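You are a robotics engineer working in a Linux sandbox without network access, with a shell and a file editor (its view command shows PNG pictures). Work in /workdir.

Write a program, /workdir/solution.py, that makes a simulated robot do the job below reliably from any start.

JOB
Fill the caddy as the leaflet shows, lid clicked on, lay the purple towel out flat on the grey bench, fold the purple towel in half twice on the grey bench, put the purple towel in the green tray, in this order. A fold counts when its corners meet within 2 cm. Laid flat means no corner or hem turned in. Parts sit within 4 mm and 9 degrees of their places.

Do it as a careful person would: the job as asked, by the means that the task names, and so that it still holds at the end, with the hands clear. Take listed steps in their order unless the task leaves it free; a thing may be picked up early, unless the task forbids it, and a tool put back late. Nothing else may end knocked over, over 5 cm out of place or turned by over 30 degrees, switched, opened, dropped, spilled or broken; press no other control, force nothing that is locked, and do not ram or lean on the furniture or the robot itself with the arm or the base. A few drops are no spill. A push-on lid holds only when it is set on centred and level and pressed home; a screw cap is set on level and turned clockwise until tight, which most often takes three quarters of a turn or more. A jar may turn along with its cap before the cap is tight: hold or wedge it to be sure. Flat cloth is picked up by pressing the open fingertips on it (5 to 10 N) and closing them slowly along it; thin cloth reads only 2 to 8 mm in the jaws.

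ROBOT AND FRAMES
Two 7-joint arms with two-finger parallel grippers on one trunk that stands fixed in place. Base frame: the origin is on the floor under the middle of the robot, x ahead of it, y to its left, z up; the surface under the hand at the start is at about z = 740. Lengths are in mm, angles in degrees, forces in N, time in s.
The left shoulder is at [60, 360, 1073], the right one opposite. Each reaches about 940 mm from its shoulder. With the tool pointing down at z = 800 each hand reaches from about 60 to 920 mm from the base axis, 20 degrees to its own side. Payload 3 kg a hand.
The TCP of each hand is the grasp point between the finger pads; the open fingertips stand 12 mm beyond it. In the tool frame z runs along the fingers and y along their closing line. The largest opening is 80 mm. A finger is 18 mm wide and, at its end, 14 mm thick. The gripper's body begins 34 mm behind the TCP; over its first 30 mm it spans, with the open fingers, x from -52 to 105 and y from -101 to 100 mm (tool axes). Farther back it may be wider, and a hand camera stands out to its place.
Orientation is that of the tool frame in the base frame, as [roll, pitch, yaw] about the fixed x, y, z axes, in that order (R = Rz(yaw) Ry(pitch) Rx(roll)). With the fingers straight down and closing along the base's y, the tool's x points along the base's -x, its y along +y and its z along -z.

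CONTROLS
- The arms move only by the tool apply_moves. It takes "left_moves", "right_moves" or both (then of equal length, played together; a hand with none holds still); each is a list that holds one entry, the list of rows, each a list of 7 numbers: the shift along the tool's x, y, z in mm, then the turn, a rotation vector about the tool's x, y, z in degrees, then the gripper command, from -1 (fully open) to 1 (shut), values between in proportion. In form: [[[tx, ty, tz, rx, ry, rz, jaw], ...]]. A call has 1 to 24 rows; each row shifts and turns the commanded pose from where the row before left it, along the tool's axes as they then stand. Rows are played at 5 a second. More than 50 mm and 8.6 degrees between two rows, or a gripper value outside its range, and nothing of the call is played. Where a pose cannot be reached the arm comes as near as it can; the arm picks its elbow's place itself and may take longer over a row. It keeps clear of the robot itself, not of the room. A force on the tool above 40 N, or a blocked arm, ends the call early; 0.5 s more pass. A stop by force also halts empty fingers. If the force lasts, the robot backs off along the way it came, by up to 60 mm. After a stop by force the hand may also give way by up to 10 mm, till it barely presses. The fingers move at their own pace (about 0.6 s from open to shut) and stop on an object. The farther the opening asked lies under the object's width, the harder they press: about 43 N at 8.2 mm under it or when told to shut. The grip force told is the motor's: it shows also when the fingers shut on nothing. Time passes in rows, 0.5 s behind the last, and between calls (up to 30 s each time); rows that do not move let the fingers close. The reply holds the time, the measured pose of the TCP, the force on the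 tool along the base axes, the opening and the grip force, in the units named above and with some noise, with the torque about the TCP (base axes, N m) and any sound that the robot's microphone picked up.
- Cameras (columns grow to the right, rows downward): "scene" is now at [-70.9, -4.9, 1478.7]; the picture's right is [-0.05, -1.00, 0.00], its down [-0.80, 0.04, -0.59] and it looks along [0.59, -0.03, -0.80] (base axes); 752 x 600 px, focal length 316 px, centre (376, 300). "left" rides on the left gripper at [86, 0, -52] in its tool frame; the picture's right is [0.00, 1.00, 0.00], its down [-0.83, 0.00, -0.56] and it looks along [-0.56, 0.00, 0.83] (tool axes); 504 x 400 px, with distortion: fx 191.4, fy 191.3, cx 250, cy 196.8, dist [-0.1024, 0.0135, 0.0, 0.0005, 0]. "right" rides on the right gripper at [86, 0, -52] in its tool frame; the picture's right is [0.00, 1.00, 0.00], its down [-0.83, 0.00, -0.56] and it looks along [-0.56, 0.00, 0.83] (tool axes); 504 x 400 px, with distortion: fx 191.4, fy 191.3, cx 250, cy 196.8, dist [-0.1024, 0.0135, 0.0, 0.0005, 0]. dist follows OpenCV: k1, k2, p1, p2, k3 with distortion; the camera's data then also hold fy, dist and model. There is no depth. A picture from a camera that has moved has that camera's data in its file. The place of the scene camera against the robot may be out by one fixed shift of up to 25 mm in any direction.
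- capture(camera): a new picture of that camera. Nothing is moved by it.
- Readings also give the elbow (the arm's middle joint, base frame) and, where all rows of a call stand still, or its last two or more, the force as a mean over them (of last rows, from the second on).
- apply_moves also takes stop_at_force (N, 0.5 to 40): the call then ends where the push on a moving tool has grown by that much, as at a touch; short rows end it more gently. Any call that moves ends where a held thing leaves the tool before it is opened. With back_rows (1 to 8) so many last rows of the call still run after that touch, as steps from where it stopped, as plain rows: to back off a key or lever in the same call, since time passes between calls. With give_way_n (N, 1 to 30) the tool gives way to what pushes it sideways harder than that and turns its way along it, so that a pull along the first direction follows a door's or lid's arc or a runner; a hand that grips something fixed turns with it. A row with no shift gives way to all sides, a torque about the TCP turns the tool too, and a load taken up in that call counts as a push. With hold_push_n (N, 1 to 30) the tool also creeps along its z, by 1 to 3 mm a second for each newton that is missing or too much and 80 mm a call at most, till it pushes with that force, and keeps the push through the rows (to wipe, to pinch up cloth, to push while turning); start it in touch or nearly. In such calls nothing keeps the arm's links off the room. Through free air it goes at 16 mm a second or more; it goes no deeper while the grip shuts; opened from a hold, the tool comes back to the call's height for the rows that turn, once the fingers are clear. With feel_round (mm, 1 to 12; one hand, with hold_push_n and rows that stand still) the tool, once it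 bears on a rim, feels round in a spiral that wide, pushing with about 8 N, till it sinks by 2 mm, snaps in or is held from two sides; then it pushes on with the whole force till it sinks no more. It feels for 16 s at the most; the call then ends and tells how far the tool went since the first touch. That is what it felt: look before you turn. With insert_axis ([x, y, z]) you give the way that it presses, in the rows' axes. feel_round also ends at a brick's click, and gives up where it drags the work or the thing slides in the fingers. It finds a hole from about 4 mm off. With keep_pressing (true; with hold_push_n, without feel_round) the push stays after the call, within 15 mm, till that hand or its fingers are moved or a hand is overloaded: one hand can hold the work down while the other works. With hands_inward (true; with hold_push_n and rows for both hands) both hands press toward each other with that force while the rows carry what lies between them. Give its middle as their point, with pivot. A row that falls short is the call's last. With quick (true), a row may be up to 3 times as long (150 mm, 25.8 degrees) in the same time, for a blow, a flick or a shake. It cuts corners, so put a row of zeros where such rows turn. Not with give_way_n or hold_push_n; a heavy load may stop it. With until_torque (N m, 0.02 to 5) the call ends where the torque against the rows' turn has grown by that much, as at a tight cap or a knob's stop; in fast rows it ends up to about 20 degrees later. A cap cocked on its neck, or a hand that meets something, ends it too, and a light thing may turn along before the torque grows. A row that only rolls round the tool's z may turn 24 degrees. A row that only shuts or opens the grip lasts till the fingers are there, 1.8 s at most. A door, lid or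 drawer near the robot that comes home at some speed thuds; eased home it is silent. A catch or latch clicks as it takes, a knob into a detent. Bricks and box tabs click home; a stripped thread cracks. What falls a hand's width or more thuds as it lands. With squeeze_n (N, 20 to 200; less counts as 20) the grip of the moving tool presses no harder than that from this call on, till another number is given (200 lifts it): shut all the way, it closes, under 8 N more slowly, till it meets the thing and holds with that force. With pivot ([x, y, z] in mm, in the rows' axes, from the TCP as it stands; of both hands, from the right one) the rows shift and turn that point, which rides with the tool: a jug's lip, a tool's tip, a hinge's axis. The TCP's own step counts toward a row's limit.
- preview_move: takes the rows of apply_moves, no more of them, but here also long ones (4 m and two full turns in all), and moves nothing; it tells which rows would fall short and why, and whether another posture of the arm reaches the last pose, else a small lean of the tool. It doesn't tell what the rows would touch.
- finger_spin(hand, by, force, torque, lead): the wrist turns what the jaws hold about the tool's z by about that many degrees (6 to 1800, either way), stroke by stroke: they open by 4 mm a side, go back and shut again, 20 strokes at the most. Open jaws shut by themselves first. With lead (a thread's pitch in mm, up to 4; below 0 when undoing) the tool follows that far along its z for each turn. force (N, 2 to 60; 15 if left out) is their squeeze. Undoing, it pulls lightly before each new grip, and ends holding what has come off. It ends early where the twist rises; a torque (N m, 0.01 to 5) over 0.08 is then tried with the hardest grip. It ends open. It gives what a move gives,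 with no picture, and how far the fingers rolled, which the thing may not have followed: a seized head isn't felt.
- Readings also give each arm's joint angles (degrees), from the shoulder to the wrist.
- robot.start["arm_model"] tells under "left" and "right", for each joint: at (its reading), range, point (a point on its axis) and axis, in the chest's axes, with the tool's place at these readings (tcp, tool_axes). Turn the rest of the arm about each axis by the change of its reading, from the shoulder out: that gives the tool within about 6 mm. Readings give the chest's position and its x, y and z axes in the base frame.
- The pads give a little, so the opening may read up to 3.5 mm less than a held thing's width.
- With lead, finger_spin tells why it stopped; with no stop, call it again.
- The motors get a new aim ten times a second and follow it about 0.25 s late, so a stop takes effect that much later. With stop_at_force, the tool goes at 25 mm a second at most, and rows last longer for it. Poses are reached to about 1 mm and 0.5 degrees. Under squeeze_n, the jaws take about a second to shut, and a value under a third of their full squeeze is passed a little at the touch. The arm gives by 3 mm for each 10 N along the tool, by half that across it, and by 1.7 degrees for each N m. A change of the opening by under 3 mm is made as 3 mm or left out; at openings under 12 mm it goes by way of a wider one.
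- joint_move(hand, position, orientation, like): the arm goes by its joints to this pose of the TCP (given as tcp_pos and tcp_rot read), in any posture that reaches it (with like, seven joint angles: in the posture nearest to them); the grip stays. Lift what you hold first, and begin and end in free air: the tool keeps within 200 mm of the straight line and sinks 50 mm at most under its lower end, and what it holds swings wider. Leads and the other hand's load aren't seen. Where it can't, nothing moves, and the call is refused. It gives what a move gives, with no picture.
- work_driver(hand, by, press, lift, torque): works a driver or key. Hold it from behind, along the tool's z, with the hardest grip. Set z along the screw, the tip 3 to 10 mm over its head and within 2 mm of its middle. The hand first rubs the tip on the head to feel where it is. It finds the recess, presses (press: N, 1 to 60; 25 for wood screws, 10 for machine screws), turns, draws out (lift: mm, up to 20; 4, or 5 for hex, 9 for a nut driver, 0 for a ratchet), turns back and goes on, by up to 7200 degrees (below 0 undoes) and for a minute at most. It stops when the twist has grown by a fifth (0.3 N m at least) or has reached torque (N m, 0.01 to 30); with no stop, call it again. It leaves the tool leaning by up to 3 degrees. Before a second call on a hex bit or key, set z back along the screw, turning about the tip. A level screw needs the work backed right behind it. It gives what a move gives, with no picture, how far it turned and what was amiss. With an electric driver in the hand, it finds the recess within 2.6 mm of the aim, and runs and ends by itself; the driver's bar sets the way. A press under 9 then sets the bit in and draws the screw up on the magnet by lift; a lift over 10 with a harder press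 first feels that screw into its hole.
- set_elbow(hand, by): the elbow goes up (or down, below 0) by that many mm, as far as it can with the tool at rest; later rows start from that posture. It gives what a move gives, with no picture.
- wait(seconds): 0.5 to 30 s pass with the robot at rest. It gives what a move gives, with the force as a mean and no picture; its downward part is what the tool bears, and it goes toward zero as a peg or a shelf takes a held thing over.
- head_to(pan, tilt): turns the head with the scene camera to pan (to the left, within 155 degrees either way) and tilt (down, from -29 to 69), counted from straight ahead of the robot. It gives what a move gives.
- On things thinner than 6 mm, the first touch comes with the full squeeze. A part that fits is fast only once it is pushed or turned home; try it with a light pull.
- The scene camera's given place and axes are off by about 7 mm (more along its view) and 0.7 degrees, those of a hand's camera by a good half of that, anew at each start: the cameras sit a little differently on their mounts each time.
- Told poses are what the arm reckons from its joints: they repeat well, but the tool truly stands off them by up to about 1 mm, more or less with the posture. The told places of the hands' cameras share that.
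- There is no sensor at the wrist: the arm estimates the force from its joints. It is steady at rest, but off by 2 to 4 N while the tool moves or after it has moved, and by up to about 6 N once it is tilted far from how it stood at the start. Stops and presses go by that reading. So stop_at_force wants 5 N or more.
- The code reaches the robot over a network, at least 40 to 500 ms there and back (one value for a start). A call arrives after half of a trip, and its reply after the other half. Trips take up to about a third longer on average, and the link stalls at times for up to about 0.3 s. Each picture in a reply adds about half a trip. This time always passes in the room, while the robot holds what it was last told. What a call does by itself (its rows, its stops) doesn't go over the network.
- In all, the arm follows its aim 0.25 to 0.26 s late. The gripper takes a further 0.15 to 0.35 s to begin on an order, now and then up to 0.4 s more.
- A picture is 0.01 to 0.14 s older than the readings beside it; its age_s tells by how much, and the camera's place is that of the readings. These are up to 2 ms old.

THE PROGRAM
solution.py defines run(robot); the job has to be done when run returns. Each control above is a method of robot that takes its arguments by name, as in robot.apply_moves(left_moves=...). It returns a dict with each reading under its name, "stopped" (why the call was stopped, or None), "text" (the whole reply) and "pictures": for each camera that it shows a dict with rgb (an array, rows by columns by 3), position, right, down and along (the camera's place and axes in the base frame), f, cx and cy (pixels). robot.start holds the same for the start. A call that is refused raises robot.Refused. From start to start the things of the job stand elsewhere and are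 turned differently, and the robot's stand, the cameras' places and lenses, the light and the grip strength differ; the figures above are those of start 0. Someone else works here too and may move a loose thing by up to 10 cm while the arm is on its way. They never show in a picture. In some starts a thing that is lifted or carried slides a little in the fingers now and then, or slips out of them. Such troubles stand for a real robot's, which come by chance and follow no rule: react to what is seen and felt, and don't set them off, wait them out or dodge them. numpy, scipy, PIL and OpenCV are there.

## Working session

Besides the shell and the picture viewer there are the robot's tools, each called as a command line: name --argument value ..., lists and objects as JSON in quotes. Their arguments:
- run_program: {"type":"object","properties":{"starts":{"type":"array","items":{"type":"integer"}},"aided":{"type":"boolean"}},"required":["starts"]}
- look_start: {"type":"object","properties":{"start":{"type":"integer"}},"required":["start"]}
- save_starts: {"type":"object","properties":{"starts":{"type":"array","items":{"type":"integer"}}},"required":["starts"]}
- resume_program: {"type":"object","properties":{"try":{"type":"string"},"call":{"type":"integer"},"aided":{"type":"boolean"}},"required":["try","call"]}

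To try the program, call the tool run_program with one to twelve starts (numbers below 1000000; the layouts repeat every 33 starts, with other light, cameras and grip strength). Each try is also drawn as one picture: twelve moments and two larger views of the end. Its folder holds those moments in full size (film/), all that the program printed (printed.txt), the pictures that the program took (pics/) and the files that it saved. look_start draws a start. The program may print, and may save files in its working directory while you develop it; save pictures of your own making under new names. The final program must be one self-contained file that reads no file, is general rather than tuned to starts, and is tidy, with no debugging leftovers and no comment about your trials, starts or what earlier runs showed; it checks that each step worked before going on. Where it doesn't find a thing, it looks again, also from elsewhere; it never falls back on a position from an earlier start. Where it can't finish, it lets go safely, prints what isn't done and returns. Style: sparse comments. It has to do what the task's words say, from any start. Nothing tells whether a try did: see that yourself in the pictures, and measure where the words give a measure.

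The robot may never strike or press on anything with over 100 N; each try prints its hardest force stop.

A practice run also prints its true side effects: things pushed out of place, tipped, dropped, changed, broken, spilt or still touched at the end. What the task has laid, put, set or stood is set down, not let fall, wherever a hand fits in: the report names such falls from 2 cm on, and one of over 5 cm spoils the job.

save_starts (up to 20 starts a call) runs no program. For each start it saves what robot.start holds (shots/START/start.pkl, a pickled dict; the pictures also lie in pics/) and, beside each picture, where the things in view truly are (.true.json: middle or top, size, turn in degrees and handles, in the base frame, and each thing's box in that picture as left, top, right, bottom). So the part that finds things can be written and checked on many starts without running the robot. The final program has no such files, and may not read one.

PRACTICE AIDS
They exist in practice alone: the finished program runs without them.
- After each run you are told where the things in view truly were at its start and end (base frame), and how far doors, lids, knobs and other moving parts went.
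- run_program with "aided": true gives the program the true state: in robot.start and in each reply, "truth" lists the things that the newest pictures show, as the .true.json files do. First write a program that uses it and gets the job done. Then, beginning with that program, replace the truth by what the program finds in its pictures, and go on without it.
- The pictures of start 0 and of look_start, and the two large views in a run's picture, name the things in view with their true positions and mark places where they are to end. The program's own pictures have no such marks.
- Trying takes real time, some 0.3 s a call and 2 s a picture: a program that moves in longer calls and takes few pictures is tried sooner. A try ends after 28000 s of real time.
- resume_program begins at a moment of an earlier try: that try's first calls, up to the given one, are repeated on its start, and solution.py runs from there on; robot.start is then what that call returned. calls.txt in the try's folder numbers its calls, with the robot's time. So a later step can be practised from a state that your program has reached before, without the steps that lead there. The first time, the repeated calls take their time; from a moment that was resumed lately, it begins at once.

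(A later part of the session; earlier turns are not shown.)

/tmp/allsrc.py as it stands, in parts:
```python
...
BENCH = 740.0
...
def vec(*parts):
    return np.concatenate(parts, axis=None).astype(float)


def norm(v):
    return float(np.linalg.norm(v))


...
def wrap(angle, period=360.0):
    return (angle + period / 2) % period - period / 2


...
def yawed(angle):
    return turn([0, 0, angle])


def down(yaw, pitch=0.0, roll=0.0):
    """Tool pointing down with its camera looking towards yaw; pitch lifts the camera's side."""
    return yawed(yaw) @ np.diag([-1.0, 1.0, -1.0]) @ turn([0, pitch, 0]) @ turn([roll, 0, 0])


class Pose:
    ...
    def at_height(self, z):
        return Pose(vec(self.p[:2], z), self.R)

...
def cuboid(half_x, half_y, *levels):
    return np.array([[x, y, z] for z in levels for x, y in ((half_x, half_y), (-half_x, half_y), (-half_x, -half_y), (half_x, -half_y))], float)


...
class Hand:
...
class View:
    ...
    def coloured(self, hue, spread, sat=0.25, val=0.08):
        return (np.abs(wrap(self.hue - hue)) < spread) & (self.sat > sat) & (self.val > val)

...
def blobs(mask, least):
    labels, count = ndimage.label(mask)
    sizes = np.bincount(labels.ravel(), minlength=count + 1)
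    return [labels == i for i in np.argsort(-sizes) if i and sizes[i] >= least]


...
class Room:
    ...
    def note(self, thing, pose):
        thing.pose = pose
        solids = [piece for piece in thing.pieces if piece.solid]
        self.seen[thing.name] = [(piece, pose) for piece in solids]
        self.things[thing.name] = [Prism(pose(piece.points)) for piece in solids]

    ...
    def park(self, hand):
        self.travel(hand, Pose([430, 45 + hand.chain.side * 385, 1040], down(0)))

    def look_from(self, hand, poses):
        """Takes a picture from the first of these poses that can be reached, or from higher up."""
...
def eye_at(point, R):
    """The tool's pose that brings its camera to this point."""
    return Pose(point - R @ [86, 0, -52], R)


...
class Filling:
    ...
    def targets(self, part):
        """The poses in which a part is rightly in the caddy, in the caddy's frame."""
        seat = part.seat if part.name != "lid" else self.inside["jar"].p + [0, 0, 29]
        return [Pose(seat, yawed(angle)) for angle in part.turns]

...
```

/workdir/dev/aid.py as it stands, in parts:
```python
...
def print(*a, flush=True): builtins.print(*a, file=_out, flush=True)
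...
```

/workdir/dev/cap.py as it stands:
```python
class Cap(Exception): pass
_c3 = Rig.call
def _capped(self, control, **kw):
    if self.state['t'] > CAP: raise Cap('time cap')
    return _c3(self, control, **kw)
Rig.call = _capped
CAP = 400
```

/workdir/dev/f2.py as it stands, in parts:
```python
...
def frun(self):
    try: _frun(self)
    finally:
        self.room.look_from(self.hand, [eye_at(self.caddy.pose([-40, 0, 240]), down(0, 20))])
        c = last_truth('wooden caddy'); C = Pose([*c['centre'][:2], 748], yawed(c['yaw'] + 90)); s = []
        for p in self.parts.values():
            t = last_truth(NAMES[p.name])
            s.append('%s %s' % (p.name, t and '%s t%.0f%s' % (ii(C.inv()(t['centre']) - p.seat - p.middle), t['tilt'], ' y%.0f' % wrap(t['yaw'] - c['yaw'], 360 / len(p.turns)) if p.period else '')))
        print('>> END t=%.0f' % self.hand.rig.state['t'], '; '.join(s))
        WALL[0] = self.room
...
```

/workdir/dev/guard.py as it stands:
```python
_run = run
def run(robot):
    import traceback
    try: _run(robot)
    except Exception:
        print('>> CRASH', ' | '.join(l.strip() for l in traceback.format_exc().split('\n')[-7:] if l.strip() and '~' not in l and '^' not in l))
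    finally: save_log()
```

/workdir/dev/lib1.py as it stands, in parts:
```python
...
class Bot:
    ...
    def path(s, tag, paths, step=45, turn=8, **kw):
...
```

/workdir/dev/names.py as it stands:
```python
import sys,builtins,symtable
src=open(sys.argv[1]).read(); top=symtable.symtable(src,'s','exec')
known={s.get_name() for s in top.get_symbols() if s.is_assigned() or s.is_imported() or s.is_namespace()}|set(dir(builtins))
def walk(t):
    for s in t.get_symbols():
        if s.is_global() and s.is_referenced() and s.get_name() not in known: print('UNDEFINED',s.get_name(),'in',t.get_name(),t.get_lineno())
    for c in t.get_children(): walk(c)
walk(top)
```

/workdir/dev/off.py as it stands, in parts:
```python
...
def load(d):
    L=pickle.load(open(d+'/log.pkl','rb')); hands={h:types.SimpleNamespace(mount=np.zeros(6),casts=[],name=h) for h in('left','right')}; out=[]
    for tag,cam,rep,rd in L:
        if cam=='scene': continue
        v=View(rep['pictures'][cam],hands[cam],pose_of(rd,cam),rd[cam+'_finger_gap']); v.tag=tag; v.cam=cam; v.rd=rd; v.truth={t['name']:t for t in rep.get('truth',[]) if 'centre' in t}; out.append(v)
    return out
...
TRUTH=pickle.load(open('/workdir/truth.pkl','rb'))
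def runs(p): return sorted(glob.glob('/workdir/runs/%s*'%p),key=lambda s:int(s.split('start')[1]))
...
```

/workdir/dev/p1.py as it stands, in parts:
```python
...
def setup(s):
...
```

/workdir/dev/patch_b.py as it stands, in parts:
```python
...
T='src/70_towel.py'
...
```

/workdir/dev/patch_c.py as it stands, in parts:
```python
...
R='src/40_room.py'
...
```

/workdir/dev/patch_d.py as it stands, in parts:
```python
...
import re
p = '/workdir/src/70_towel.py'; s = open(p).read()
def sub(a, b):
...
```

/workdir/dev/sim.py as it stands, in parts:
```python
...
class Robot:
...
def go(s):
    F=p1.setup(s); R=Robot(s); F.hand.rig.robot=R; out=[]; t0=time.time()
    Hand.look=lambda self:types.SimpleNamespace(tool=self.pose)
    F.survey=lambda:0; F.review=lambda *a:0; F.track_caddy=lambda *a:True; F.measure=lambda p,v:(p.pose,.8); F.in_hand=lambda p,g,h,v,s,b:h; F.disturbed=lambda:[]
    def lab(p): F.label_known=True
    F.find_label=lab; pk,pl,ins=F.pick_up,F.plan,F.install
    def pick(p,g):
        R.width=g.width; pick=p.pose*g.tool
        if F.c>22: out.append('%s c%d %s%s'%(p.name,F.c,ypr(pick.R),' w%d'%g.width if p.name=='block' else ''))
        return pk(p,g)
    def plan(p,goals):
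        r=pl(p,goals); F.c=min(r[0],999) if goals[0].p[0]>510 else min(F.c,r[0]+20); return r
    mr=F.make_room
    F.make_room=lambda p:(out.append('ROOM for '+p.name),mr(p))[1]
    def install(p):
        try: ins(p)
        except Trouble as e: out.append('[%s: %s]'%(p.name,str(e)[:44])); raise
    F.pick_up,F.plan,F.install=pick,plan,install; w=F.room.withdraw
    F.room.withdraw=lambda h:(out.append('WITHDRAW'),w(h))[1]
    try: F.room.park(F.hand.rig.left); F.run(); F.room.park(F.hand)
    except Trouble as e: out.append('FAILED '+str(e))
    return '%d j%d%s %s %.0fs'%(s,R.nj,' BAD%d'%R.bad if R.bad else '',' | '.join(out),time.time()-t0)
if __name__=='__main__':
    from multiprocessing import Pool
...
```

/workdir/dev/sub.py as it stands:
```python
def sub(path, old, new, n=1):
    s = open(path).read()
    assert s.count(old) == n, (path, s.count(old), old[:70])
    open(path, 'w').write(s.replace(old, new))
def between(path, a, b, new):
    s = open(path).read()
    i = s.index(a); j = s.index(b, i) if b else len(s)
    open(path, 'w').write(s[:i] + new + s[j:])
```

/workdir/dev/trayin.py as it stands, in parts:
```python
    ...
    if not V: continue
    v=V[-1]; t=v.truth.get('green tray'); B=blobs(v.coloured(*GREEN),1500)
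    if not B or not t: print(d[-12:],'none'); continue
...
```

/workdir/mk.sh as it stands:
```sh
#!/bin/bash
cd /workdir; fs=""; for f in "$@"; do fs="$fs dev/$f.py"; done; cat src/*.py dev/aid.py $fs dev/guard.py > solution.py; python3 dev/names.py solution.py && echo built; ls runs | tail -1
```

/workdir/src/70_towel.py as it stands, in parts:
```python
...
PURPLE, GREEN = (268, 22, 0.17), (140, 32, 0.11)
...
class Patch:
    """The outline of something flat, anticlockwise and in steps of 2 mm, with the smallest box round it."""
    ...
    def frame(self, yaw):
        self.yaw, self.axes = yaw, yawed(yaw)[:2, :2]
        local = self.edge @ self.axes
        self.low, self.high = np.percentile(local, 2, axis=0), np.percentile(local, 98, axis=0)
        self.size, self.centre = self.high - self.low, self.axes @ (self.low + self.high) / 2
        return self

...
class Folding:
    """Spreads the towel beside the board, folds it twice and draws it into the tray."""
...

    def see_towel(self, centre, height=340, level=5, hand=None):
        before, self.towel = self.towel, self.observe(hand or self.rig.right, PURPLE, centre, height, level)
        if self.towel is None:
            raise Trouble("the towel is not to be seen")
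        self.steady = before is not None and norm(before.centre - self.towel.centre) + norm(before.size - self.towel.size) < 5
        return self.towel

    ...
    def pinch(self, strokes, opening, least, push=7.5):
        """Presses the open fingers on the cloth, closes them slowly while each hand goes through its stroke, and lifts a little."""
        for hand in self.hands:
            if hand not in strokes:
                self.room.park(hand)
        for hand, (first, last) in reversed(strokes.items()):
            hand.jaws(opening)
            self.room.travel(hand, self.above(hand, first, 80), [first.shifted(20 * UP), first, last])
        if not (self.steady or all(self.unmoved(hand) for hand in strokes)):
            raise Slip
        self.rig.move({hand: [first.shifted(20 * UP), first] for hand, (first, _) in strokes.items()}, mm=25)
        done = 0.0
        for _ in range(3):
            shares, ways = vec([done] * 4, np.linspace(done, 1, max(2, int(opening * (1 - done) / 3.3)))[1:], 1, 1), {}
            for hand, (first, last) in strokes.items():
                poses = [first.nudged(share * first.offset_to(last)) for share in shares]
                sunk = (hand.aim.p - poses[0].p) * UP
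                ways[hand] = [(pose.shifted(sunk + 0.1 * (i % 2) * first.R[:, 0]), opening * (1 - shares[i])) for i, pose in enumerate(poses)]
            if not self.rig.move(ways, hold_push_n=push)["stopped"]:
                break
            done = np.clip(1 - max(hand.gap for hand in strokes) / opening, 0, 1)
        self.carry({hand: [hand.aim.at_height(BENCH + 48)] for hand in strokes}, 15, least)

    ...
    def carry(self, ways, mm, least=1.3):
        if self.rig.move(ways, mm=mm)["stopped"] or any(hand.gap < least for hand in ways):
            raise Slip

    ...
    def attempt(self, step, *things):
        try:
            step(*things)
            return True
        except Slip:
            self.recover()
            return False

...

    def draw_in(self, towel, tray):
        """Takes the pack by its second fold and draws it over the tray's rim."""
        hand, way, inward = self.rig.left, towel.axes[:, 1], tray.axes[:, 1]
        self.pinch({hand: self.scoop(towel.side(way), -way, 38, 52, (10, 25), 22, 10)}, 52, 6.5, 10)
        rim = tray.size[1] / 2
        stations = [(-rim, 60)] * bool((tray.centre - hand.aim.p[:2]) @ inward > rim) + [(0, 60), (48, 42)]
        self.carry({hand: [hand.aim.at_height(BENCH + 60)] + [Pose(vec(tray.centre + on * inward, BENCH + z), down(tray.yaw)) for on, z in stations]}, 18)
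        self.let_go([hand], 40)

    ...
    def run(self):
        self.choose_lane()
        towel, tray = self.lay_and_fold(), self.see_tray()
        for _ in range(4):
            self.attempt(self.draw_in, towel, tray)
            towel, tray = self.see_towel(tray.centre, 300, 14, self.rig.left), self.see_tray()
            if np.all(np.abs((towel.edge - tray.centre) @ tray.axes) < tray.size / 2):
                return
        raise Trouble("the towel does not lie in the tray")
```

View /workdir/pics/a.png

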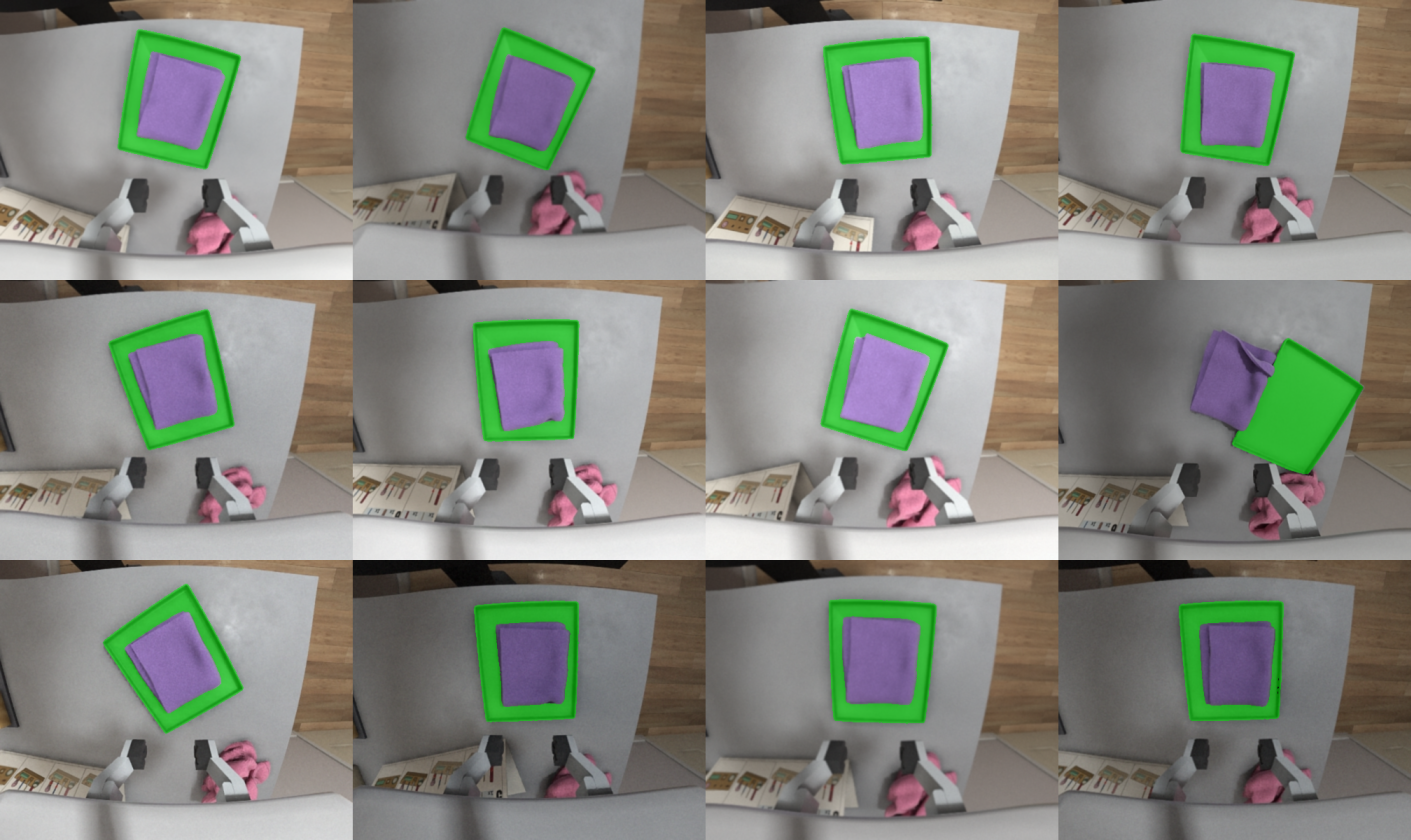

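```bash
cd /workdir; python3 - <<'EOF'
import sys; sys.path.insert(0,'dev')
from sub import *
sub('src/70_towel.py', '''    def draw_in(self, towel, tray):
        """Takes the pack by its second fold and draws it over the tray's rim."""''', '''    def draw_in(self, towel, tray, height):
        """Takes the pack by its second fold and draws it over the tray's rim. The lower it goes, the less its layers shift."""''')
sub('src/70_towel.py', '''        stations = [(-rim, 60)] * bool((tray.centre - hand.aim.p[:2]) @ inward > rim) + [(0, 60), (48, 42)]
        self.carry({hand: [hand.aim.at_height(BENCH + 60)] + [Pose(vec(tray.centre + on * inward, BENCH + z), down(tray.yaw)) for on, z in stations]}, 18)
''', '''        stations = [(-rim, height)] * bool((tray.centre - hand.aim.p[:2]) @ inward > rim) + [(-20, height), (48, 42)]
        poses = [Pose(vec(tray.centre + on * inward, BENCH + z), down(tray.yaw)) for on, z in stations]
        self.carry({hand: [hand.aim.at_height(BENCH + height), *poses]}, 18)
''')
sub('src/70_towel.py', '''        for _ in range(4):
            self.attempt(self.draw_in, towel, tray)
''', '''        for height in (60, 100, 100, 120):
            self.attempt(self.draw_in, towel, tray, height)
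''')
sub('src/70_towel.py', '[(-20, height), (48, 42)]', '[(0, height), (48, 42)]')
EOF
cat > dev/tsim.py <<'EOF'
"""planner-only dry run of the towel"""
from sim import *
from off import load,runs
v0=[v for v in load(runs('091_start364')[0]) if v.tag=='see_towel'][0]
P0=Patch(v0,blobs(v0.coloured(*PURPLE),1500)[0],BENCH+5)
def patch(edge):
    p=Patch.__new__(Patch); p.edge=edge; return p.frame(wrap(cv2.minAreaRect(edge.astype(np.float32))[2],90))
def rect(c,size,yaw):
    e=cuboid(size[0]/2,size[1]/2,0)[:,:2]; e=np.vstack([e,e[:1]]); run=vec(0,np.cumsum(np.linalg.norm(np.diff(e,axis=0),axis=1)))
    return patch(np.stack([np.interp(np.arange(0,run[-1],2),run,a) for a in e.T],1)@yawed(yaw)[:2,:2].T+c)
def go(s):
    F=p1.setup(s); R=Robot(s); rig=F.hand.rig; rig.robot=R; out=[]; t0=time.time(); rng=np.random.default_rng(s+SEED); room=F.room
    for n,p in F.parts.items(): F.inside[n]=F.targets(p)[0]; room.note(p,F.caddy.pose*F.inside[n])
    Hand.look=lambda self:0; R.width=9
    room.park(rig.left); room.park(rig.right); T=Folding(rig,room); t=TRUTH[s]; tr=t['green tray']; dy=t['wooden caddy']['centre'][1]+253
    seq=[lambda:patch(P0.edge+[0,dy]),lambda:rect(vec(T.near+140,T.middle),(339,279),rng.uniform(-3,3)),lambda:rect(vec(T.near+150,T.middle-3),(174,288),rng.uniform(-2,2)),lambda:rect(vec(T.near+150,T.middle-68),(172,152),rng.uniform(-2,2)),lambda:rect(np.array(tr['centre'][:2]),(172,152),wrap(tr['yaw'],90))]
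    def observe(hand,colour,centre,height,level):
        room.park(T.hands[hand is rig.left]); eye=vec(centre,BENCH+height)
        room.look_from(hand,[eye_at(eye,down(yaw,20)) for yaw in (0,-25*hand.chain.side)])
        return rect(np.array(tr['centre'][:2]),(250,210),wrap(tr['yaw']+90,180)) if colour is GREEN else seq.pop(0)()
    T.observe=observe; T.unmoved=lambda h:True; w=room.withdraw; room.withdraw=lambda h:(out.append('WITHDRAW'),w(h))[1]
    am=R.apply_moves
    def am2(**k):
        k.pop('hold_push_n',0); return am(**k)
    R.apply_moves=am2
    try: T.run(); room.park(rig.left); room.park(rig.right)
    except Trouble as e: out.append('FAILED '+str(e))
    return '%d n%d j%d%s %s %.0fs'%(s,R.n,R.nj,' BAD%d'%R.bad if R.bad else '',' | '.join(out),time.time()-t0)
SEED=0
if __name__=='__main__':
    from multiprocessing import Pool
    print('; '.join(Pool(2).imap(go,[int(a) for a in sys.argv[1:]] or [s for s in range(33) if s!=15])))
EOF
cd dev; nproc; time python3 tsim.py; time python3 sim.py
```

```text
2
0 j6  9s
1 j6 block c33 -22/0 w24 11s
2 j8 block c37 -17/0 w24 12s
3 j12  12s
4 j7  10s
5 j6 ROOM for block | block c52 -91/-29 w70 12s
6 j3  10s
7 j1  11s
8 j8  12s
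9 j7  10s
10 j3  10s
11 j2  6s
12 j0  10s
13 j8 BAD1 block c51 101/12 w70 | WITHDRAW 14s
14 j3  11s
16 j1  11s
17 j1  10s
18 j7  13s
19 j4 block c22 100/42 w24 10s
20 j1  10s
21 j3  11s
22 j9 ROOM for block | ROOM for block | pen c39 0/0 | block c33 -92/42 w24 14s
23 j0  10s
24 j5 block c68 100/42 w70 | block c22 -15/12 w24 14s
25 j6  11s
26 j7  11s
27 j8  10s
28 j8 BAD3 block c40 -80/-29 w70 | WITHDRAW 14s
29 j7 block c23 50/22 w70 12s
30 j4  9s
31 j16 ROOM for block | ROOM for block | ROOM for block | brush c22 -6/12 | ROOM for block | block c37 166/-29 w70 | WITHDRAW 19s
32 j6 block c35 -42/32 w24 8smultiprocessing.pool.RemoteTraceback: 
"""
Traceback (most recent call last):
  File "/workdir/dev/tsim.py", line 15, in go
    room.park(rig.left); room.park(rig.right); T=Folding(rig,room); t=TRUTH[s]; tr=t['green tray']; dy=t['wooden caddy']['centre'][1]+253
                                                                                   ~^^^^^^^^^^^^^^
KeyError: 'green tray'
"""

The above exception was the direct cause of the following exception:

Traceback (most recent call last):
  File "/workdir/dev/tsim.py", line 32, in <module>
    print('; '.join(Pool(2).imap(go,[int(a) for a in sys.argv[1:]] or [s for s in range(33) if s!=15])))
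          ~~~~~~~~~^^^^^^^^^^^^^^^^^^^^^^^^^^^^^^^^^^^^^^^^^^^^^^^^^^^^^^^^^^^^^^^^^^^^^^^^^^^^^^^^^^^^
KeyError: 'green tray'

real	0m26.499s
user	0m50.895s
sys	0m0.358s

real	3m0.863s
user	5m51.910s
sys	0m0.533s
```

```bash
cd /workdir/dev; sed -i "s/tr=t\['green tray'\]; dy=\(.*\)+253$/dy=\1+253; tr=t.get('green tray') or dict(centre=[rng.uniform(415,485),dy+rng.uniform(330,400)],yaw=rng.uniform(-115,-60))/" tsim.py; time python3 tsim.py 0 1 2 5 13 15 19 22 27 28 29 31 32 20 2>&1 | tail -5
```

```text
0 n50 j6  3s; 1 n47 j10 BAD35  4s; 2 n50 j6 BAD35  3s; 5 n49 j6 BAD35  3s; 13 n46 j9 BAD35  3s; 15 n49 j6  3s; 19 n49 j6  3s; 22 n49 j6  3s; 27 n50 j6  3s; 28 n50 j4  3s; 29 n49 j6  3s; 31 n49 j6 BAD35  3s; 32 n49 j6  3s; 20 n50 j5  3s
real	0m24.716s
user	0m47.129s
sys	0m0.309s
```

```bash
cd /workdir; sed -i 's/^CAP = .*/CAP = 900/' dev/cap.py; ./mk.sh vars hooks th f2 cap; grep -n "^CAP" solution.py
```

```text
built
091_start390
1980:CAP = 900
```

run_program --starts '[400,401,403,404,409,414,419,427]' --aided true

```text
start 400: the program ran to its end; ended at 496 s after 296 calls; force stops 0; side effects: none; picture: runs/092_start400/film.png
truly, at the start (base frame, mm): hand cream jar middle [453.0, -173.0, 765.0], turned -90.0 degrees; nail oil bottle middle [444.0, -232.0, 781.0], turned -46.0 degrees; sanding block middle [313.0, -140.0, 760.0], turned -54.0 degrees; nail file middle [316.0, -275.0, 805.0], turned -90.0 degrees; cuticle stick middle [317.0, -312.0, 805.0], turned -90.0 degrees; dotting pen middle [318.0, -352.0, 806.0], turned -90.0 degrees; dusting brush middle [460.0, -331.0, 787.0], turned 59.0 degrees; cream jar lid middle [388.0, -213.0, 754.0], turned -90.0 degrees; purple towel middle [444.0, 48.0, 754.0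], its own corners [[460.0, 60.0, 743.0], [557.0, -28.0, 746.0], [390.0, -109.0, 743.0], [325.0, 146.0, 743.0]], 48% lying open; grey bench top [648.0, 52.0, 740.0], turned -90.0 degrees; green tray top [474.0, 350.0, 744.0], turned -80.0 degrees; wooden caddy middle [558.0, -253.0, 762.0], turned -90.0 degrees; caddy work board middle [453.0, -253.0, 755.0], turned -90.0 degrees; caddy leaflet middle [802.0, -56.0, 873.0], turned -94.0 degrees; laundry bin middle [792.0, -419.0, 770.0], turned -88.0 degrees; green tray middle [474.0, 350.0, 749.0], turned -80.0 degrees
truly, at the end (base frame, mm): hand cream jar middle [539.0, -181.0, 781.0], turned -120.0 degrees; nail oil bottle middle [539.0, -240.0, 797.0], turned -90.0 degrees; sanding block middle [538.0, -313.0, 776.0], turned -89.0 degrees; nail file middle [586.0, -175.0, 807.0], turned -90.0 degrees; cuticle stick middle [587.0, -220.0, 807.0], turned -179.0 degrees; dotting pen middle [586.0, -269.0, 808.0], turned -165.0 degrees; dusting brush middle [585.0, -325.0, 803.0], turned 90.0 degrees; cream jar lid middle [539.0, -181.0, 799.0], turned 75.0 degrees; purple towel middle [475.0, 358.0, 756.0], its own corners [[410.0, 281.0, 766.0], [416.0, 284.0, 747.0], [416.0, 271.0, 751.0], [416.0, 268.0, 760.0]], 28% lying open; grey bench top [648.0, 52.0, 740.0], turned -90.0 degrees; green tray top [474.0, 350.0, 744.0], turned -80.0 degrees; caddy work board middle [453.0, -253.0, 755.0], turned -90.0 degrees; green tray middle [474.0, 350.0, 749.0], turned -80.0 degrees; wooden caddy middle [558.0, -253.0, 762.0], turned -90.0 degrees; pink t-shirt middle [762.0, 486.0, 775.0], its own corners (two of the hem, then the upper outer ends) [[786.0, 426.0, 741.0], [739.0, 476.0, 741.0], [772.0, 593.0, 741.0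], [800.0, 510.0, 741.0]], the middle of its top edge [783.0, 502.0, 817.0], 17% lying open

start 401: the program ran to its end; ended at 538 s after 301 calls; force stops 0; side effects: none; picture: runs/092_start401/film.png
truly, at the start (base frame, mm): hand cream jar middle [453.0, -173.0, 765.0], turned -90.0 degrees; nail oil bottle middle [475.0, -234.0, 781.0], turned 158.0 degrees; sanding block middle [436.0, -507.0, 752.0], turned 179.0 degrees; nail file middle [316.0, -275.0, 805.0], turned -90.0 degrees; cuticle stick middle [317.0, -312.0, 805.0], turned -90.0 degrees; dotting pen middle [318.0, -352.0, 806.0], turned -90.0 degrees; dusting brush middle [442.0, -357.0, 787.0], turned 81.0 degrees; cream jar lid middle [383.0, -178.0, 754.0], turned -103.0 degrees; purple towel middle [444.0, 48.0, 754.0], its own corners [[460.0, 60.0, 743.0], [557.0, -28.0, 746.0], [390.0, -109.0, 743.0], [325.0, 146.0, 743.0]], 48% lying open; grey bench top [648.0, 52.0, 740.0], turned -90.0 degrees; green tray top [420.0, 343.0, 744.0], turned -85.0 degrees; wooden caddy middle [558.0, -253.0, 762.0], turned -90.0 degrees; caddy work board middle [453.0, -253.0, 755.0], turned -90.0 degrees; caddy leaflet middle [792.0, 103.0, 873.0], turned -97.0 degrees; green tray middle [420.0, 343.0, 749.0], turned -85.0 degrees; laundry bin middle [855.0, -350.0, 770.0], turned -101.0 degrees
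truly, at the end (base frame, mm): hand cream jar middle [537.0, -181.0, 781.0], turned -75.0 degrees; nail oil bottle middle [537.0, -241.0, 797.0], turned -90.0 degrees; sanding block middle [436.0, -507.0, 752.0], turned 179.0 degrees; nail file middle [588.0, -175.0, 807.0], turned -90.0 degrees; cuticle stick middle [584.0, -224.0, 807.0], turned -15.0 degrees; dotting pen middle [585.0, -269.0, 808.0], turned -165.0 degrees; dusting brush middle [585.0, -325.0, 803.0], turned 96.0 degrees; cream jar lid middle [537.0, -181.0, 799.0], turned -98.0 degrees; purple towel middle [415.0, 344.0, 757.0], its own corners [[341.0, 289.0, 768.0], [342.0, 288.0, 747.0], [328.0, 277.0, 749.0], [330.0, 273.0, 762.0]], 27% lying open; grey bench top [648.0, 52.0, 740.0], turned -90.0 degrees; green tray top [420.0, 343.0, 744.0], turned -85.0 degrees; caddy work board middle [453.0, -253.0, 755.0], turned -90.0 degrees; green tray middle [420.0, 343.0, 749.0], turned -85.0 degrees; wooden caddy middle [558.0, -253.0, 762.0], turned -90.0 degrees; pink t-shirt middle [762.0, 486.0, 775.0], its own corners (two of the hem, then the upper outer ends) [[786.0, 426.0, 741.0], [739.0, 476.0, 741.0], [772.0, 593.0, 741.0], [800.0, 510.0, 741.0]], the middle of its top edge [783.0, 502.0, 817.0], 17% lying open

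start 403: the program ran to its end; ended at 559 s after 342 calls; force stops 0; side effects: none; picture: runs/092_start403/film.png
truly, at the start (base frame, mm): hand cream jar middle [453.0, -173.0, 765.0], turned -90.0 degrees; nail oil bottle middle [349.0, -311.0, 781.0], turned 174.0 degrees; sanding block middle [289.0, -141.0, 760.0], turned 14.0 degrees; nail file middle [316.0, -275.0, 805.0], turned -90.0 degrees; cuticle stick middle [316.0, -312.0, 805.0], turned -90.0 degrees; dotting pen middle [318.0, -352.0, 806.0], turned -90.0 degrees; dusting brush middle [433.0, -323.0, 787.0], turned -90.0 degrees; cream jar lid middle [388.0, -213.0, 754.0], turned -90.0 degrees; purple towel middle [444.0, 48.0, 754.0], its own corners [[460.0, 60.0, 743.0], [557.0, -28.0, 746.0], [390.0, -109.0, 743.0], [326.0, 146.0, 743.0]], 48% lying open; grey bench top [648.0, 52.0, 740.0], turned -90.0 degrees; green tray top [437.0, 380.0, 744.0], turned -121.0 degrees; wooden caddy middle [558.0, -253.0, 762.0], turned -90.0 degrees; caddy leaflet middle [748.0, 114.0, 873.0], turned -93.0 degrees; laundry bin middle [779.0, -391.0, 770.0], turned -92.0 degrees; caddy work board middle [453.0, -253.0, 755.0], turned -90.0 degrees; green tray middle [437.0, 380.0, 749.0], turned -121.0 degrees
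truly, at the end (base frame, mm): hand cream jar middle [538.0, -181.0, 781.0], turned -95.0 degrees; nail oil bottle middle [539.0, -241.0, 797.0], turned -89.0 degrees; sanding block middle [538.0, -313.0, 776.0], turned 91.0 degrees; nail file middle [589.0, -175.0, 807.0], turned -90.0 degrees; cuticle stick middle [586.0, -221.0, 807.0], turned -166.0 degrees; dotting pen middle [587.0, -266.0, 808.0], turned 150.0 degrees; dusting brush middle [586.0, -326.0, 803.0], turned -46.0 degrees; cream jar lid middle [538.0, -181.0, 799.0], turned -39.0 degrees; purple towel middle [433.0, 384.0, 757.0], its own corners [[333.0, 378.0, 768.0], [339.0, 375.0, 747.0], [330.0, 370.0, 752.0], [325.0, 368.0, 762.0]], 28% lying open; grey bench top [648.0, 52.0, 740.0], turned -90.0 degrees; green tray top [437.0, 380.0, 744.0], turned -121.0 degrees; green tray middle [437.0, 380.0, 749.0], turned -121.0 degrees; caddy work board middle [453.0, -253.0, 755.0], turned -90.0 degrees; wooden caddy middle [558.0, -253.0, 762.0], turned -90.0 degrees; pink t-shirt middle [762.0, 485.0, 775.0], its own corners (two of the hem, then the upper outer ends) [[786.0, 425.0, 741.0], [739.0, 476.0, 741.0], [772.0, 593.0, 741.0], [801.0, 510.0, 741.0]], the middle of its top edge [784.0, 501.0, 817.0], 17% lying open

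start 404: the program ran to its end; ended at 652 s after 506 calls; force stops 0; side effects: none; picture: runs/092_start404/film.png
truly, at the start (base frame, mm): hand cream jar middle [449.0, -183.0, 765.0], turned -24.0 degrees; nail oil bottle middle [359.0, -281.0, 781.0], turned 81.0 degrees; sanding block middle [311.0, -124.0, 758.0], turned -39.0 degrees; nail file middle [316.0, -275.0, 805.0], turned -90.0 degrees; cuticle stick middle [317.0, -312.0, 805.0], turned -90.0 degrees; dotting pen middle [318.0, -352.0, 806.0], turned -90.0 degrees; dusting brush middle [472.0, -327.0, 787.0], turned -81.0 degrees; cream jar lid middle [388.0, -213.0, 754.0], turned -90.0 degrees; purple towel middle [444.0, 48.0, 754.0], its own corners [[460.0, 60.0, 743.0], [557.0, -28.0, 746.0], [390.0, -109.0, 743.0], [325.0, 146.0, 743.0]], 48% lying open; grey bench top [648.0, 52.0, 740.0], turned -90.0 degrees; green tray top [471.0, 369.0, 744.0], turned -93.0 degrees; wooden caddy middle [558.0, -253.0, 762.0], turned -90.0 degrees; caddy work board middle [453.0, -253.0, 755.0], turned -90.0 degrees; caddy leaflet middle [786.0, -32.0, 873.0], turned -100.0 degrees; laundry bin middle [802.0, -413.0, 770.0], turned -94.0 degrees; green tray middle [471.0, 369.0, 749.0], turned -93.0 degrees
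truly, at the end (base frame, mm): hand cream jar middle [540.0, -181.0, 781.0], turned -21.0 degrees; nail oil bottle middle [538.0, -241.0, 797.0], turned -90.0 degrees; sanding block middle [539.0, -313.0, 776.0], turned -90.0 degrees; nail file middle [590.0, -175.0, 807.0], turned -90.0 degrees; cuticle stick middle [586.0, -225.0, 807.0], turned -16.0 degrees; dotting pen middle [587.0, -267.0, 808.0], turned 164.0 degrees; dusting brush middle [586.0, -325.0, 803.0], turned -53.0 degrees; cream jar lid middle [540.0, -181.0, 799.0], turned -92.0 degrees; purple towel middle [462.0, 371.0, 756.0], its own corners [[379.0, 318.0, 769.0], [383.0, 321.0, 747.0], [376.0, 308.0, 750.0], [375.0, 306.0, 762.0]], 28% lying open; grey bench top [648.0, 52.0, 740.0], turned -90.0 degrees; green tray top [471.0, 369.0, 744.0], turned -93.0 degrees; caddy work board middle [453.0, -253.0, 755.0], turned -90.0 degrees; green tray middle [471.0, 369.0, 749.0], turned -93.0 degrees; wooden caddy middle [559.0, -253.0, 762.0], turned -90.0 degrees; pink t-shirt middle [762.0, 486.0, 775.0], its own corners (two of the hem, then the upper outer ends) [[786.0, 426.0, 741.0], [739.0, 476.0, 741.0], [772.0, 593.0, 741.0], [800.0, 510.0, 741.0]], the middle of its top edge [783.0, 502.0, 817.0], 17% lying open

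start 409: the program ran to its end; ended at 558 s after 310 calls; force stops 0; side effects: none; picture: runs/092_start409/film.png
truly, at the start (base frame, mm): hand cream jar middle [453.0, -173.0, 765.0], turned -90.0 degrees; nail oil bottle middle [373.0, -287.0, 781.0], turned 59.0 degrees; sanding block middle [327.0, -433.0, 752.0], turned -169.0 degrees; nail file middle [316.0, -275.0, 805.0], turned -90.0 degrees; cuticle stick middle [317.0, -312.0, 805.0], turned -90.0 degrees; dotting pen middle [318.0, -352.0, 806.0], turned -90.0 degrees; dusting brush middle [400.0, -344.0, 787.0], turned 45.0 degrees; cream jar lid middle [373.0, -170.0, 754.0], turned -9.0 degrees; purple towel middle [444.0, 48.0, 754.0], its own corners [[460.0, 60.0, 743.0], [557.0, -28.0, 746.0], [390.0, -109.0, 743.0], [325.0, 146.0, 743.0]], 48% lying open; grey bench top [648.0, 52.0, 740.0], turned -90.0 degrees; green tray top [441.0, 337.0, 744.0], turned -73.0 degrees; wooden caddy middle [558.0, -253.0, 762.0], turned -90.0 degrees; caddy work board middle [453.0, -253.0, 755.0], turned -90.0 degrees; caddy leaflet middle [769.0, -17.0, 873.0], turned -84.0 degrees; green tray middle [441.0, 337.0, 749.0], turned -73.0 degrees; pink t-shirt middle [762.0, 486.0, 775.0], its own corners (two of the hem, then the upper outer ends) [[786.0, 426.0, 741.0], [739.0, 476.0, 741.0], [772.0, 593.0, 741.0], [800.0, 510.0, 741.0]], the middle of its top edge [783.0, 502.0, 817.0], 17% lying open
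truly, at the end (base frame, mm): hand cream jar middle [538.0, -181.0, 781.0], turned -91.0 degrees; nail oil bottle middle [538.0, -240.0, 797.0], turned -90.0 degrees; sanding block middle [537.0, -313.0, 776.0], turned 90.0 degrees; nail file middle [586.0, -176.0, 807.0], turned -90.0 degrees; cuticle stick middle [584.0, -225.0, 807.0], turned -15.0 degrees; dotting pen middle [585.0, -269.0, 808.0], turned 179.0 degrees; dusting brush middle [585.0, -325.0, 803.0], turned 106.0 degrees; cream jar lid middle [538.0, -181.0, 799.0], turned -40.0 degrees; purple towel middle [435.0, 344.0, 756.0], its own corners [[372.0, 276.0, 767.0], [376.0, 271.0, 747.0], [364.0, 262.0, 747.0], [369.0, 258.0, 763.0]], 27% lying open; grey bench top [648.0, 52.0, 740.0], turned -90.0 degrees; green tray top [441.0, 337.0, 744.0], turned -73.0 degrees; caddy work board middle [453.0, -253.0, 755.0], turned -90.0 degrees; green tray middle [441.0, 337.0, 749.0], turned -73.0 degrees; wooden caddy middle [558.0, -253.0, 762.0], turned -90.0 degrees; pink t-shirt middle [762.0, 486.0, 775.0], its own corners (two of the hem, then the upper outer ends) [[786.0, 426.0, 741.0], [739.0, 476.0, 741.0], [772.0, 593.0, 741.0], [800.0, 510.0, 741.0]], the middle of its top edge [783.0, 502.0, 817.0], 17% lying open

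start 414: the program ran to its end; ended at 431 s after 298 calls; force stops 0; side effects: none; picture: runs/092_start414/film.png
truly, at the start (base frame, mm): hand cream jar middle [453.0, -173.0, 765.0], turned -90.0 degrees; nail oil bottle middle [352.0, -307.0, 781.0], turned 85.0 degrees; sanding block middle [289.0, -155.0, 760.0], turned 116.0 degrees; nail file middle [316.0, -275.0, 805.0], turned -90.0 degrees; cuticle stick middle [317.0, -312.0, 805.0], turned -90.0 degrees; dotting pen middle [318.0, -352.0, 806.0], turned -90.0 degrees; dusting brush middle [424.0, -295.0, 787.0], turned 85.0 degrees; cream jar lid middle [388.0, -213.0, 754.0], turned -90.0 degrees; purple towel middle [444.0, 48.0, 754.0], its own corners [[460.0, 60.0, 743.0], [557.0, -28.0, 746.0], [390.0, -109.0, 743.0], [325.0, 146.0, 743.0]], 48% lying open; grey bench top [648.0, 52.0, 740.0], turned -90.0 degrees; green tray top [469.0, 335.0, 744.0], turned -71.0 degrees; wooden caddy middle [558.0, -253.0, 762.0], turned -90.0 degrees; caddy work board middle [453.0, -253.0, 755.0], turned -90.0 degrees; green tray middle [469.0, 335.0, 749.0], turned -71.0 degrees; laundry bin middle [787.0, -397.0, 770.0], turned -85.0 degrees; caddy leaflet middle [796.0, -7.0, 873.0], turned -89.0 degrees
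truly, at the end (base frame, mm): hand cream jar middle [539.0, -181.0, 781.0], turned -105.0 degrees; nail oil bottle middle [538.0, -240.0, 797.0], turned -90.0 degrees; sanding block middle [537.0, -313.0, 776.0], turned 90.0 degrees; nail file middle [588.0, -174.0, 807.0], turned -90.0 degrees; cuticle stick middle [586.0, -220.0, 807.0], turned -179.0 degrees; dotting pen middle [585.0, -269.0, 808.0], turned -165.0 degrees; dusting brush middle [585.0, -325.0, 803.0], turned 114.0 degrees; cream jar lid middle [539.0, -181.0, 799.0], turned 1.0 degrees; purple towel middle [460.0, 337.0, 756.0], its own corners [[396.0, 262.0, 770.0], [405.0, 261.0, 747.0], [401.0, 251.0, 752.0], [400.0, 247.0, 762.0]], 27% lying open; grey bench top [648.0, 52.0, 740.0], turned -90.0 degrees; green tray top [469.0, 335.0, 744.0], turned -71.0 degrees; caddy work board middle [453.0, -253.0, 755.0], turned -90.0 degrees; green tray middle [469.0, 335.0, 749.0], turned -71.0 degrees; wooden caddy middle [558.0, -253.0, 762.0], turned -90.0 degrees; pink t-shirt middle [762.0, 486.0, 775.0], its own corners (two of the hem, then the upper outer ends) [[786.0, 426.0, 741.0], [739.0, 476.0, 741.0], [772.0, 593.0, 741.0], [800.0, 510.0, 741.0]], the middle of its top edge [783.0, 502.0, 817.0], 17% lying open

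start 419: the program ran to its end; ended at 494 s after 355 calls; force stops 0; side effects: none; picture: runs/092_start419/film.png
truly, at the start (base frame, mm): hand cream jar middle [453.0, -156.0, 765.0], turned 109.0 degrees; nail oil bottle middle [352.0, -283.0, 781.0], turned 174.0 degrees; sanding block middle [309.0, -94.0, 752.0], turned -173.0 degrees; nail file middle [316.0, -275.0, 805.0], turned -90.0 degrees; cuticle stick middle [317.0, -312.0, 805.0], turned -90.0 degrees; dotting pen middle [318.0, -352.0, 806.0], turned -90.0 degrees; dusting brush middle [448.0, -353.0, 787.0], turned -171.0 degrees; cream jar lid middle [388.0, -213.0, 754.0], turned -90.0 degrees; purple towel middle [444.0, 48.0, 754.0], its own corners [[460.0, 60.0, 743.0], [557.0, -28.0, 746.0], [390.0, -109.0, 743.0], [325.0, 146.0, 743.0]], 48% lying open; grey bench top [648.0, 52.0, 740.0], turned -90.0 degrees; green tray top [498.0, 395.0, 744.0], turned -85.0 degrees; caddy leaflet middle [798.0, -7.0, 873.0], turned -78.0 degrees; wooden caddy middle [558.0, -253.0, 762.0], turned -90.0 degrees; caddy work board middle [453.0, -253.0, 755.0], turned -90.0 degrees; green tray middle [498.0, 395.0, 749.0], turned -85.0 degrees; pink t-shirt middle [762.0, 486.0, 775.0], its own corners (two of the hem, then the upper outer ends) [[786.0, 426.0, 741.0], [739.0, 476.0, 741.0], [772.0, 593.0, 741.0], [800.0, 510.0, 741.0]], the middle of its top edge [783.0, 502.0, 817.0], 17% lying open
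truly, at the end (base frame, mm): hand cream jar middle [538.0, -181.0, 781.0], turned 119.0 degrees; nail oil bottle middle [538.0, -240.0, 797.0], turned -90.0 degrees; sanding block middle [538.0, -312.0, 776.0], turned -90.0 degrees; nail file middle [586.0, -175.0, 807.0], turned -90.0 degrees; cuticle stick middle [585.0, -220.0, 807.0], turned 180.0 degrees; dotting pen middle [586.0, -268.0, 808.0], turned 164.0 degrees; dusting brush middle [586.0, -325.0, 803.0], turned -143.0 degrees; cream jar lid middle [538.0, -181.0, 799.0], turned 2.0 degrees; purple towel middle [495.0, 401.0, 756.0], its own corners [[431.0, 329.0, 770.0], [430.0, 336.0, 747.0], [419.0, 321.0, 749.0], [423.0, 320.0, 763.0]], 27% lying open; grey bench top [648.0, 52.0, 740.0], turned -90.0 degrees; green tray top [498.0, 395.0, 744.0], turned -85.0 degrees; caddy work board middle [453.0, -253.0, 755.0], turned -90.0 degrees; green tray middle [498.0, 395.0, 749.0], turned -85.0 degrees; wooden caddy middle [558.0, -252.0, 762.0], turned -90.0 degrees; pink t-shirt middle [762.0, 486.0, 775.0], its own corners (two of the hem, then the upper outer ends) [[786.0, 426.0, 741.0], [739.0, 476.0, 741.0], [772.0, 593.0, 741.0], [800.0, 510.0, 741.0]], the middle of its top edge [783.0, 502.0, 817.0], 17% lying open

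start 427: the program ran to its end; ended at 901 s after 538 calls; force stops 0; side effects: ct towel is still touched; picture: runs/092_start427/film.png
truly, at the start (base frame, mm): hand cream jar middle [455.0, -216.0, 765.0], turned 139.0 degrees; nail oil bottle middle [471.0, -276.0, 781.0], turned 4.0 degrees; sanding block middle [259.0, -368.0, 752.0], turned 76.0 degrees; nail file middle [316.0, -275.0, 805.0], turned -90.0 degrees; cuticle stick middle [316.0, -312.0, 805.0], turned -90.0 degrees; dotting pen middle [318.0, -352.0, 806.0], turned -90.0 degrees; dusting brush middle [359.0, -347.0, 787.0], turned -156.0 degrees; cream jar lid middle [388.0, -213.0, 754.0], turned -90.0 degrees; purple towel middle [444.0, 48.0, 754.0], its own corners [[460.0, 60.0, 743.0], [557.0, -28.0, 746.0], [390.0, -109.0, 743.0], [326.0, 146.0, 743.0]], 48% lying open; grey bench top [648.0, 52.0, 740.0], turned -90.0 degrees; green tray top [443.0, 332.0, 744.0], turned -102.0 degrees; caddy leaflet middle [748.0, 117.0, 873.0], turned -77.0 degrees; wooden caddy middle [558.0, -253.0, 762.0], turned -90.0 degrees; green tray middle [443.0, 332.0, 749.0], turned -102.0 degrees; caddy work board middle [453.0, -253.0, 755.0], turned -90.0 degrees; laundry bin middle [865.0, -376.0, 770.0], turned -98.0 degrees
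truly, at the end (base frame, mm): hand cream jar middle [538.0, -180.0, 781.0], turned -177.0 degrees; sanding block middle [539.0, -311.0, 776.0], turned 90.0 degrees; nail file middle [588.0, -173.0, 807.0], turned -90.0 degrees; cuticle stick middle [585.0, -220.0, 807.0], turned 118.0 degrees; dotting pen middle [586.0, -267.0, 808.0], turned -106.0 degrees; dusting brush middle [586.0, -324.0, 803.0], turned -111.0 degrees; purple towel middle [438.0, -35.0, 759.0], its own corners [[382.0, -24.0, 795.0], [370.0, -103.0, 743.0], [356.0, -110.0, 743.0], [361.0, -82.0, 814.0]], 27% lying open; grey bench top [648.0, 52.0, 740.0], turned -90.0 degrees; green tray top [443.0, 332.0, 744.0], turned -102.0 degrees; caddy work board middle [453.0, -253.0, 755.0], turned -90.0 degrees; wooden caddy middle [558.0, -252.0, 762.0], turned -90.0 degrees; green tray middle [443.0, 332.0, 749.0], turned -102.0 degrees; caddy leaflet middle [748.0, 117.0, 873.0], turned -77.0 degrees; pink t-shirt middle [762.0, 485.0, 775.0], its own corners (two of the hem, then the upper outer ends) [[786.0, 425.0, 741.0], [739.0, 476.0, 741.0], [772.0, 593.0, 741.0], [801.0, 510.0, 741.0]], the middle of its top edge [784.0, 501.0, 817.0], 17% lying open
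```

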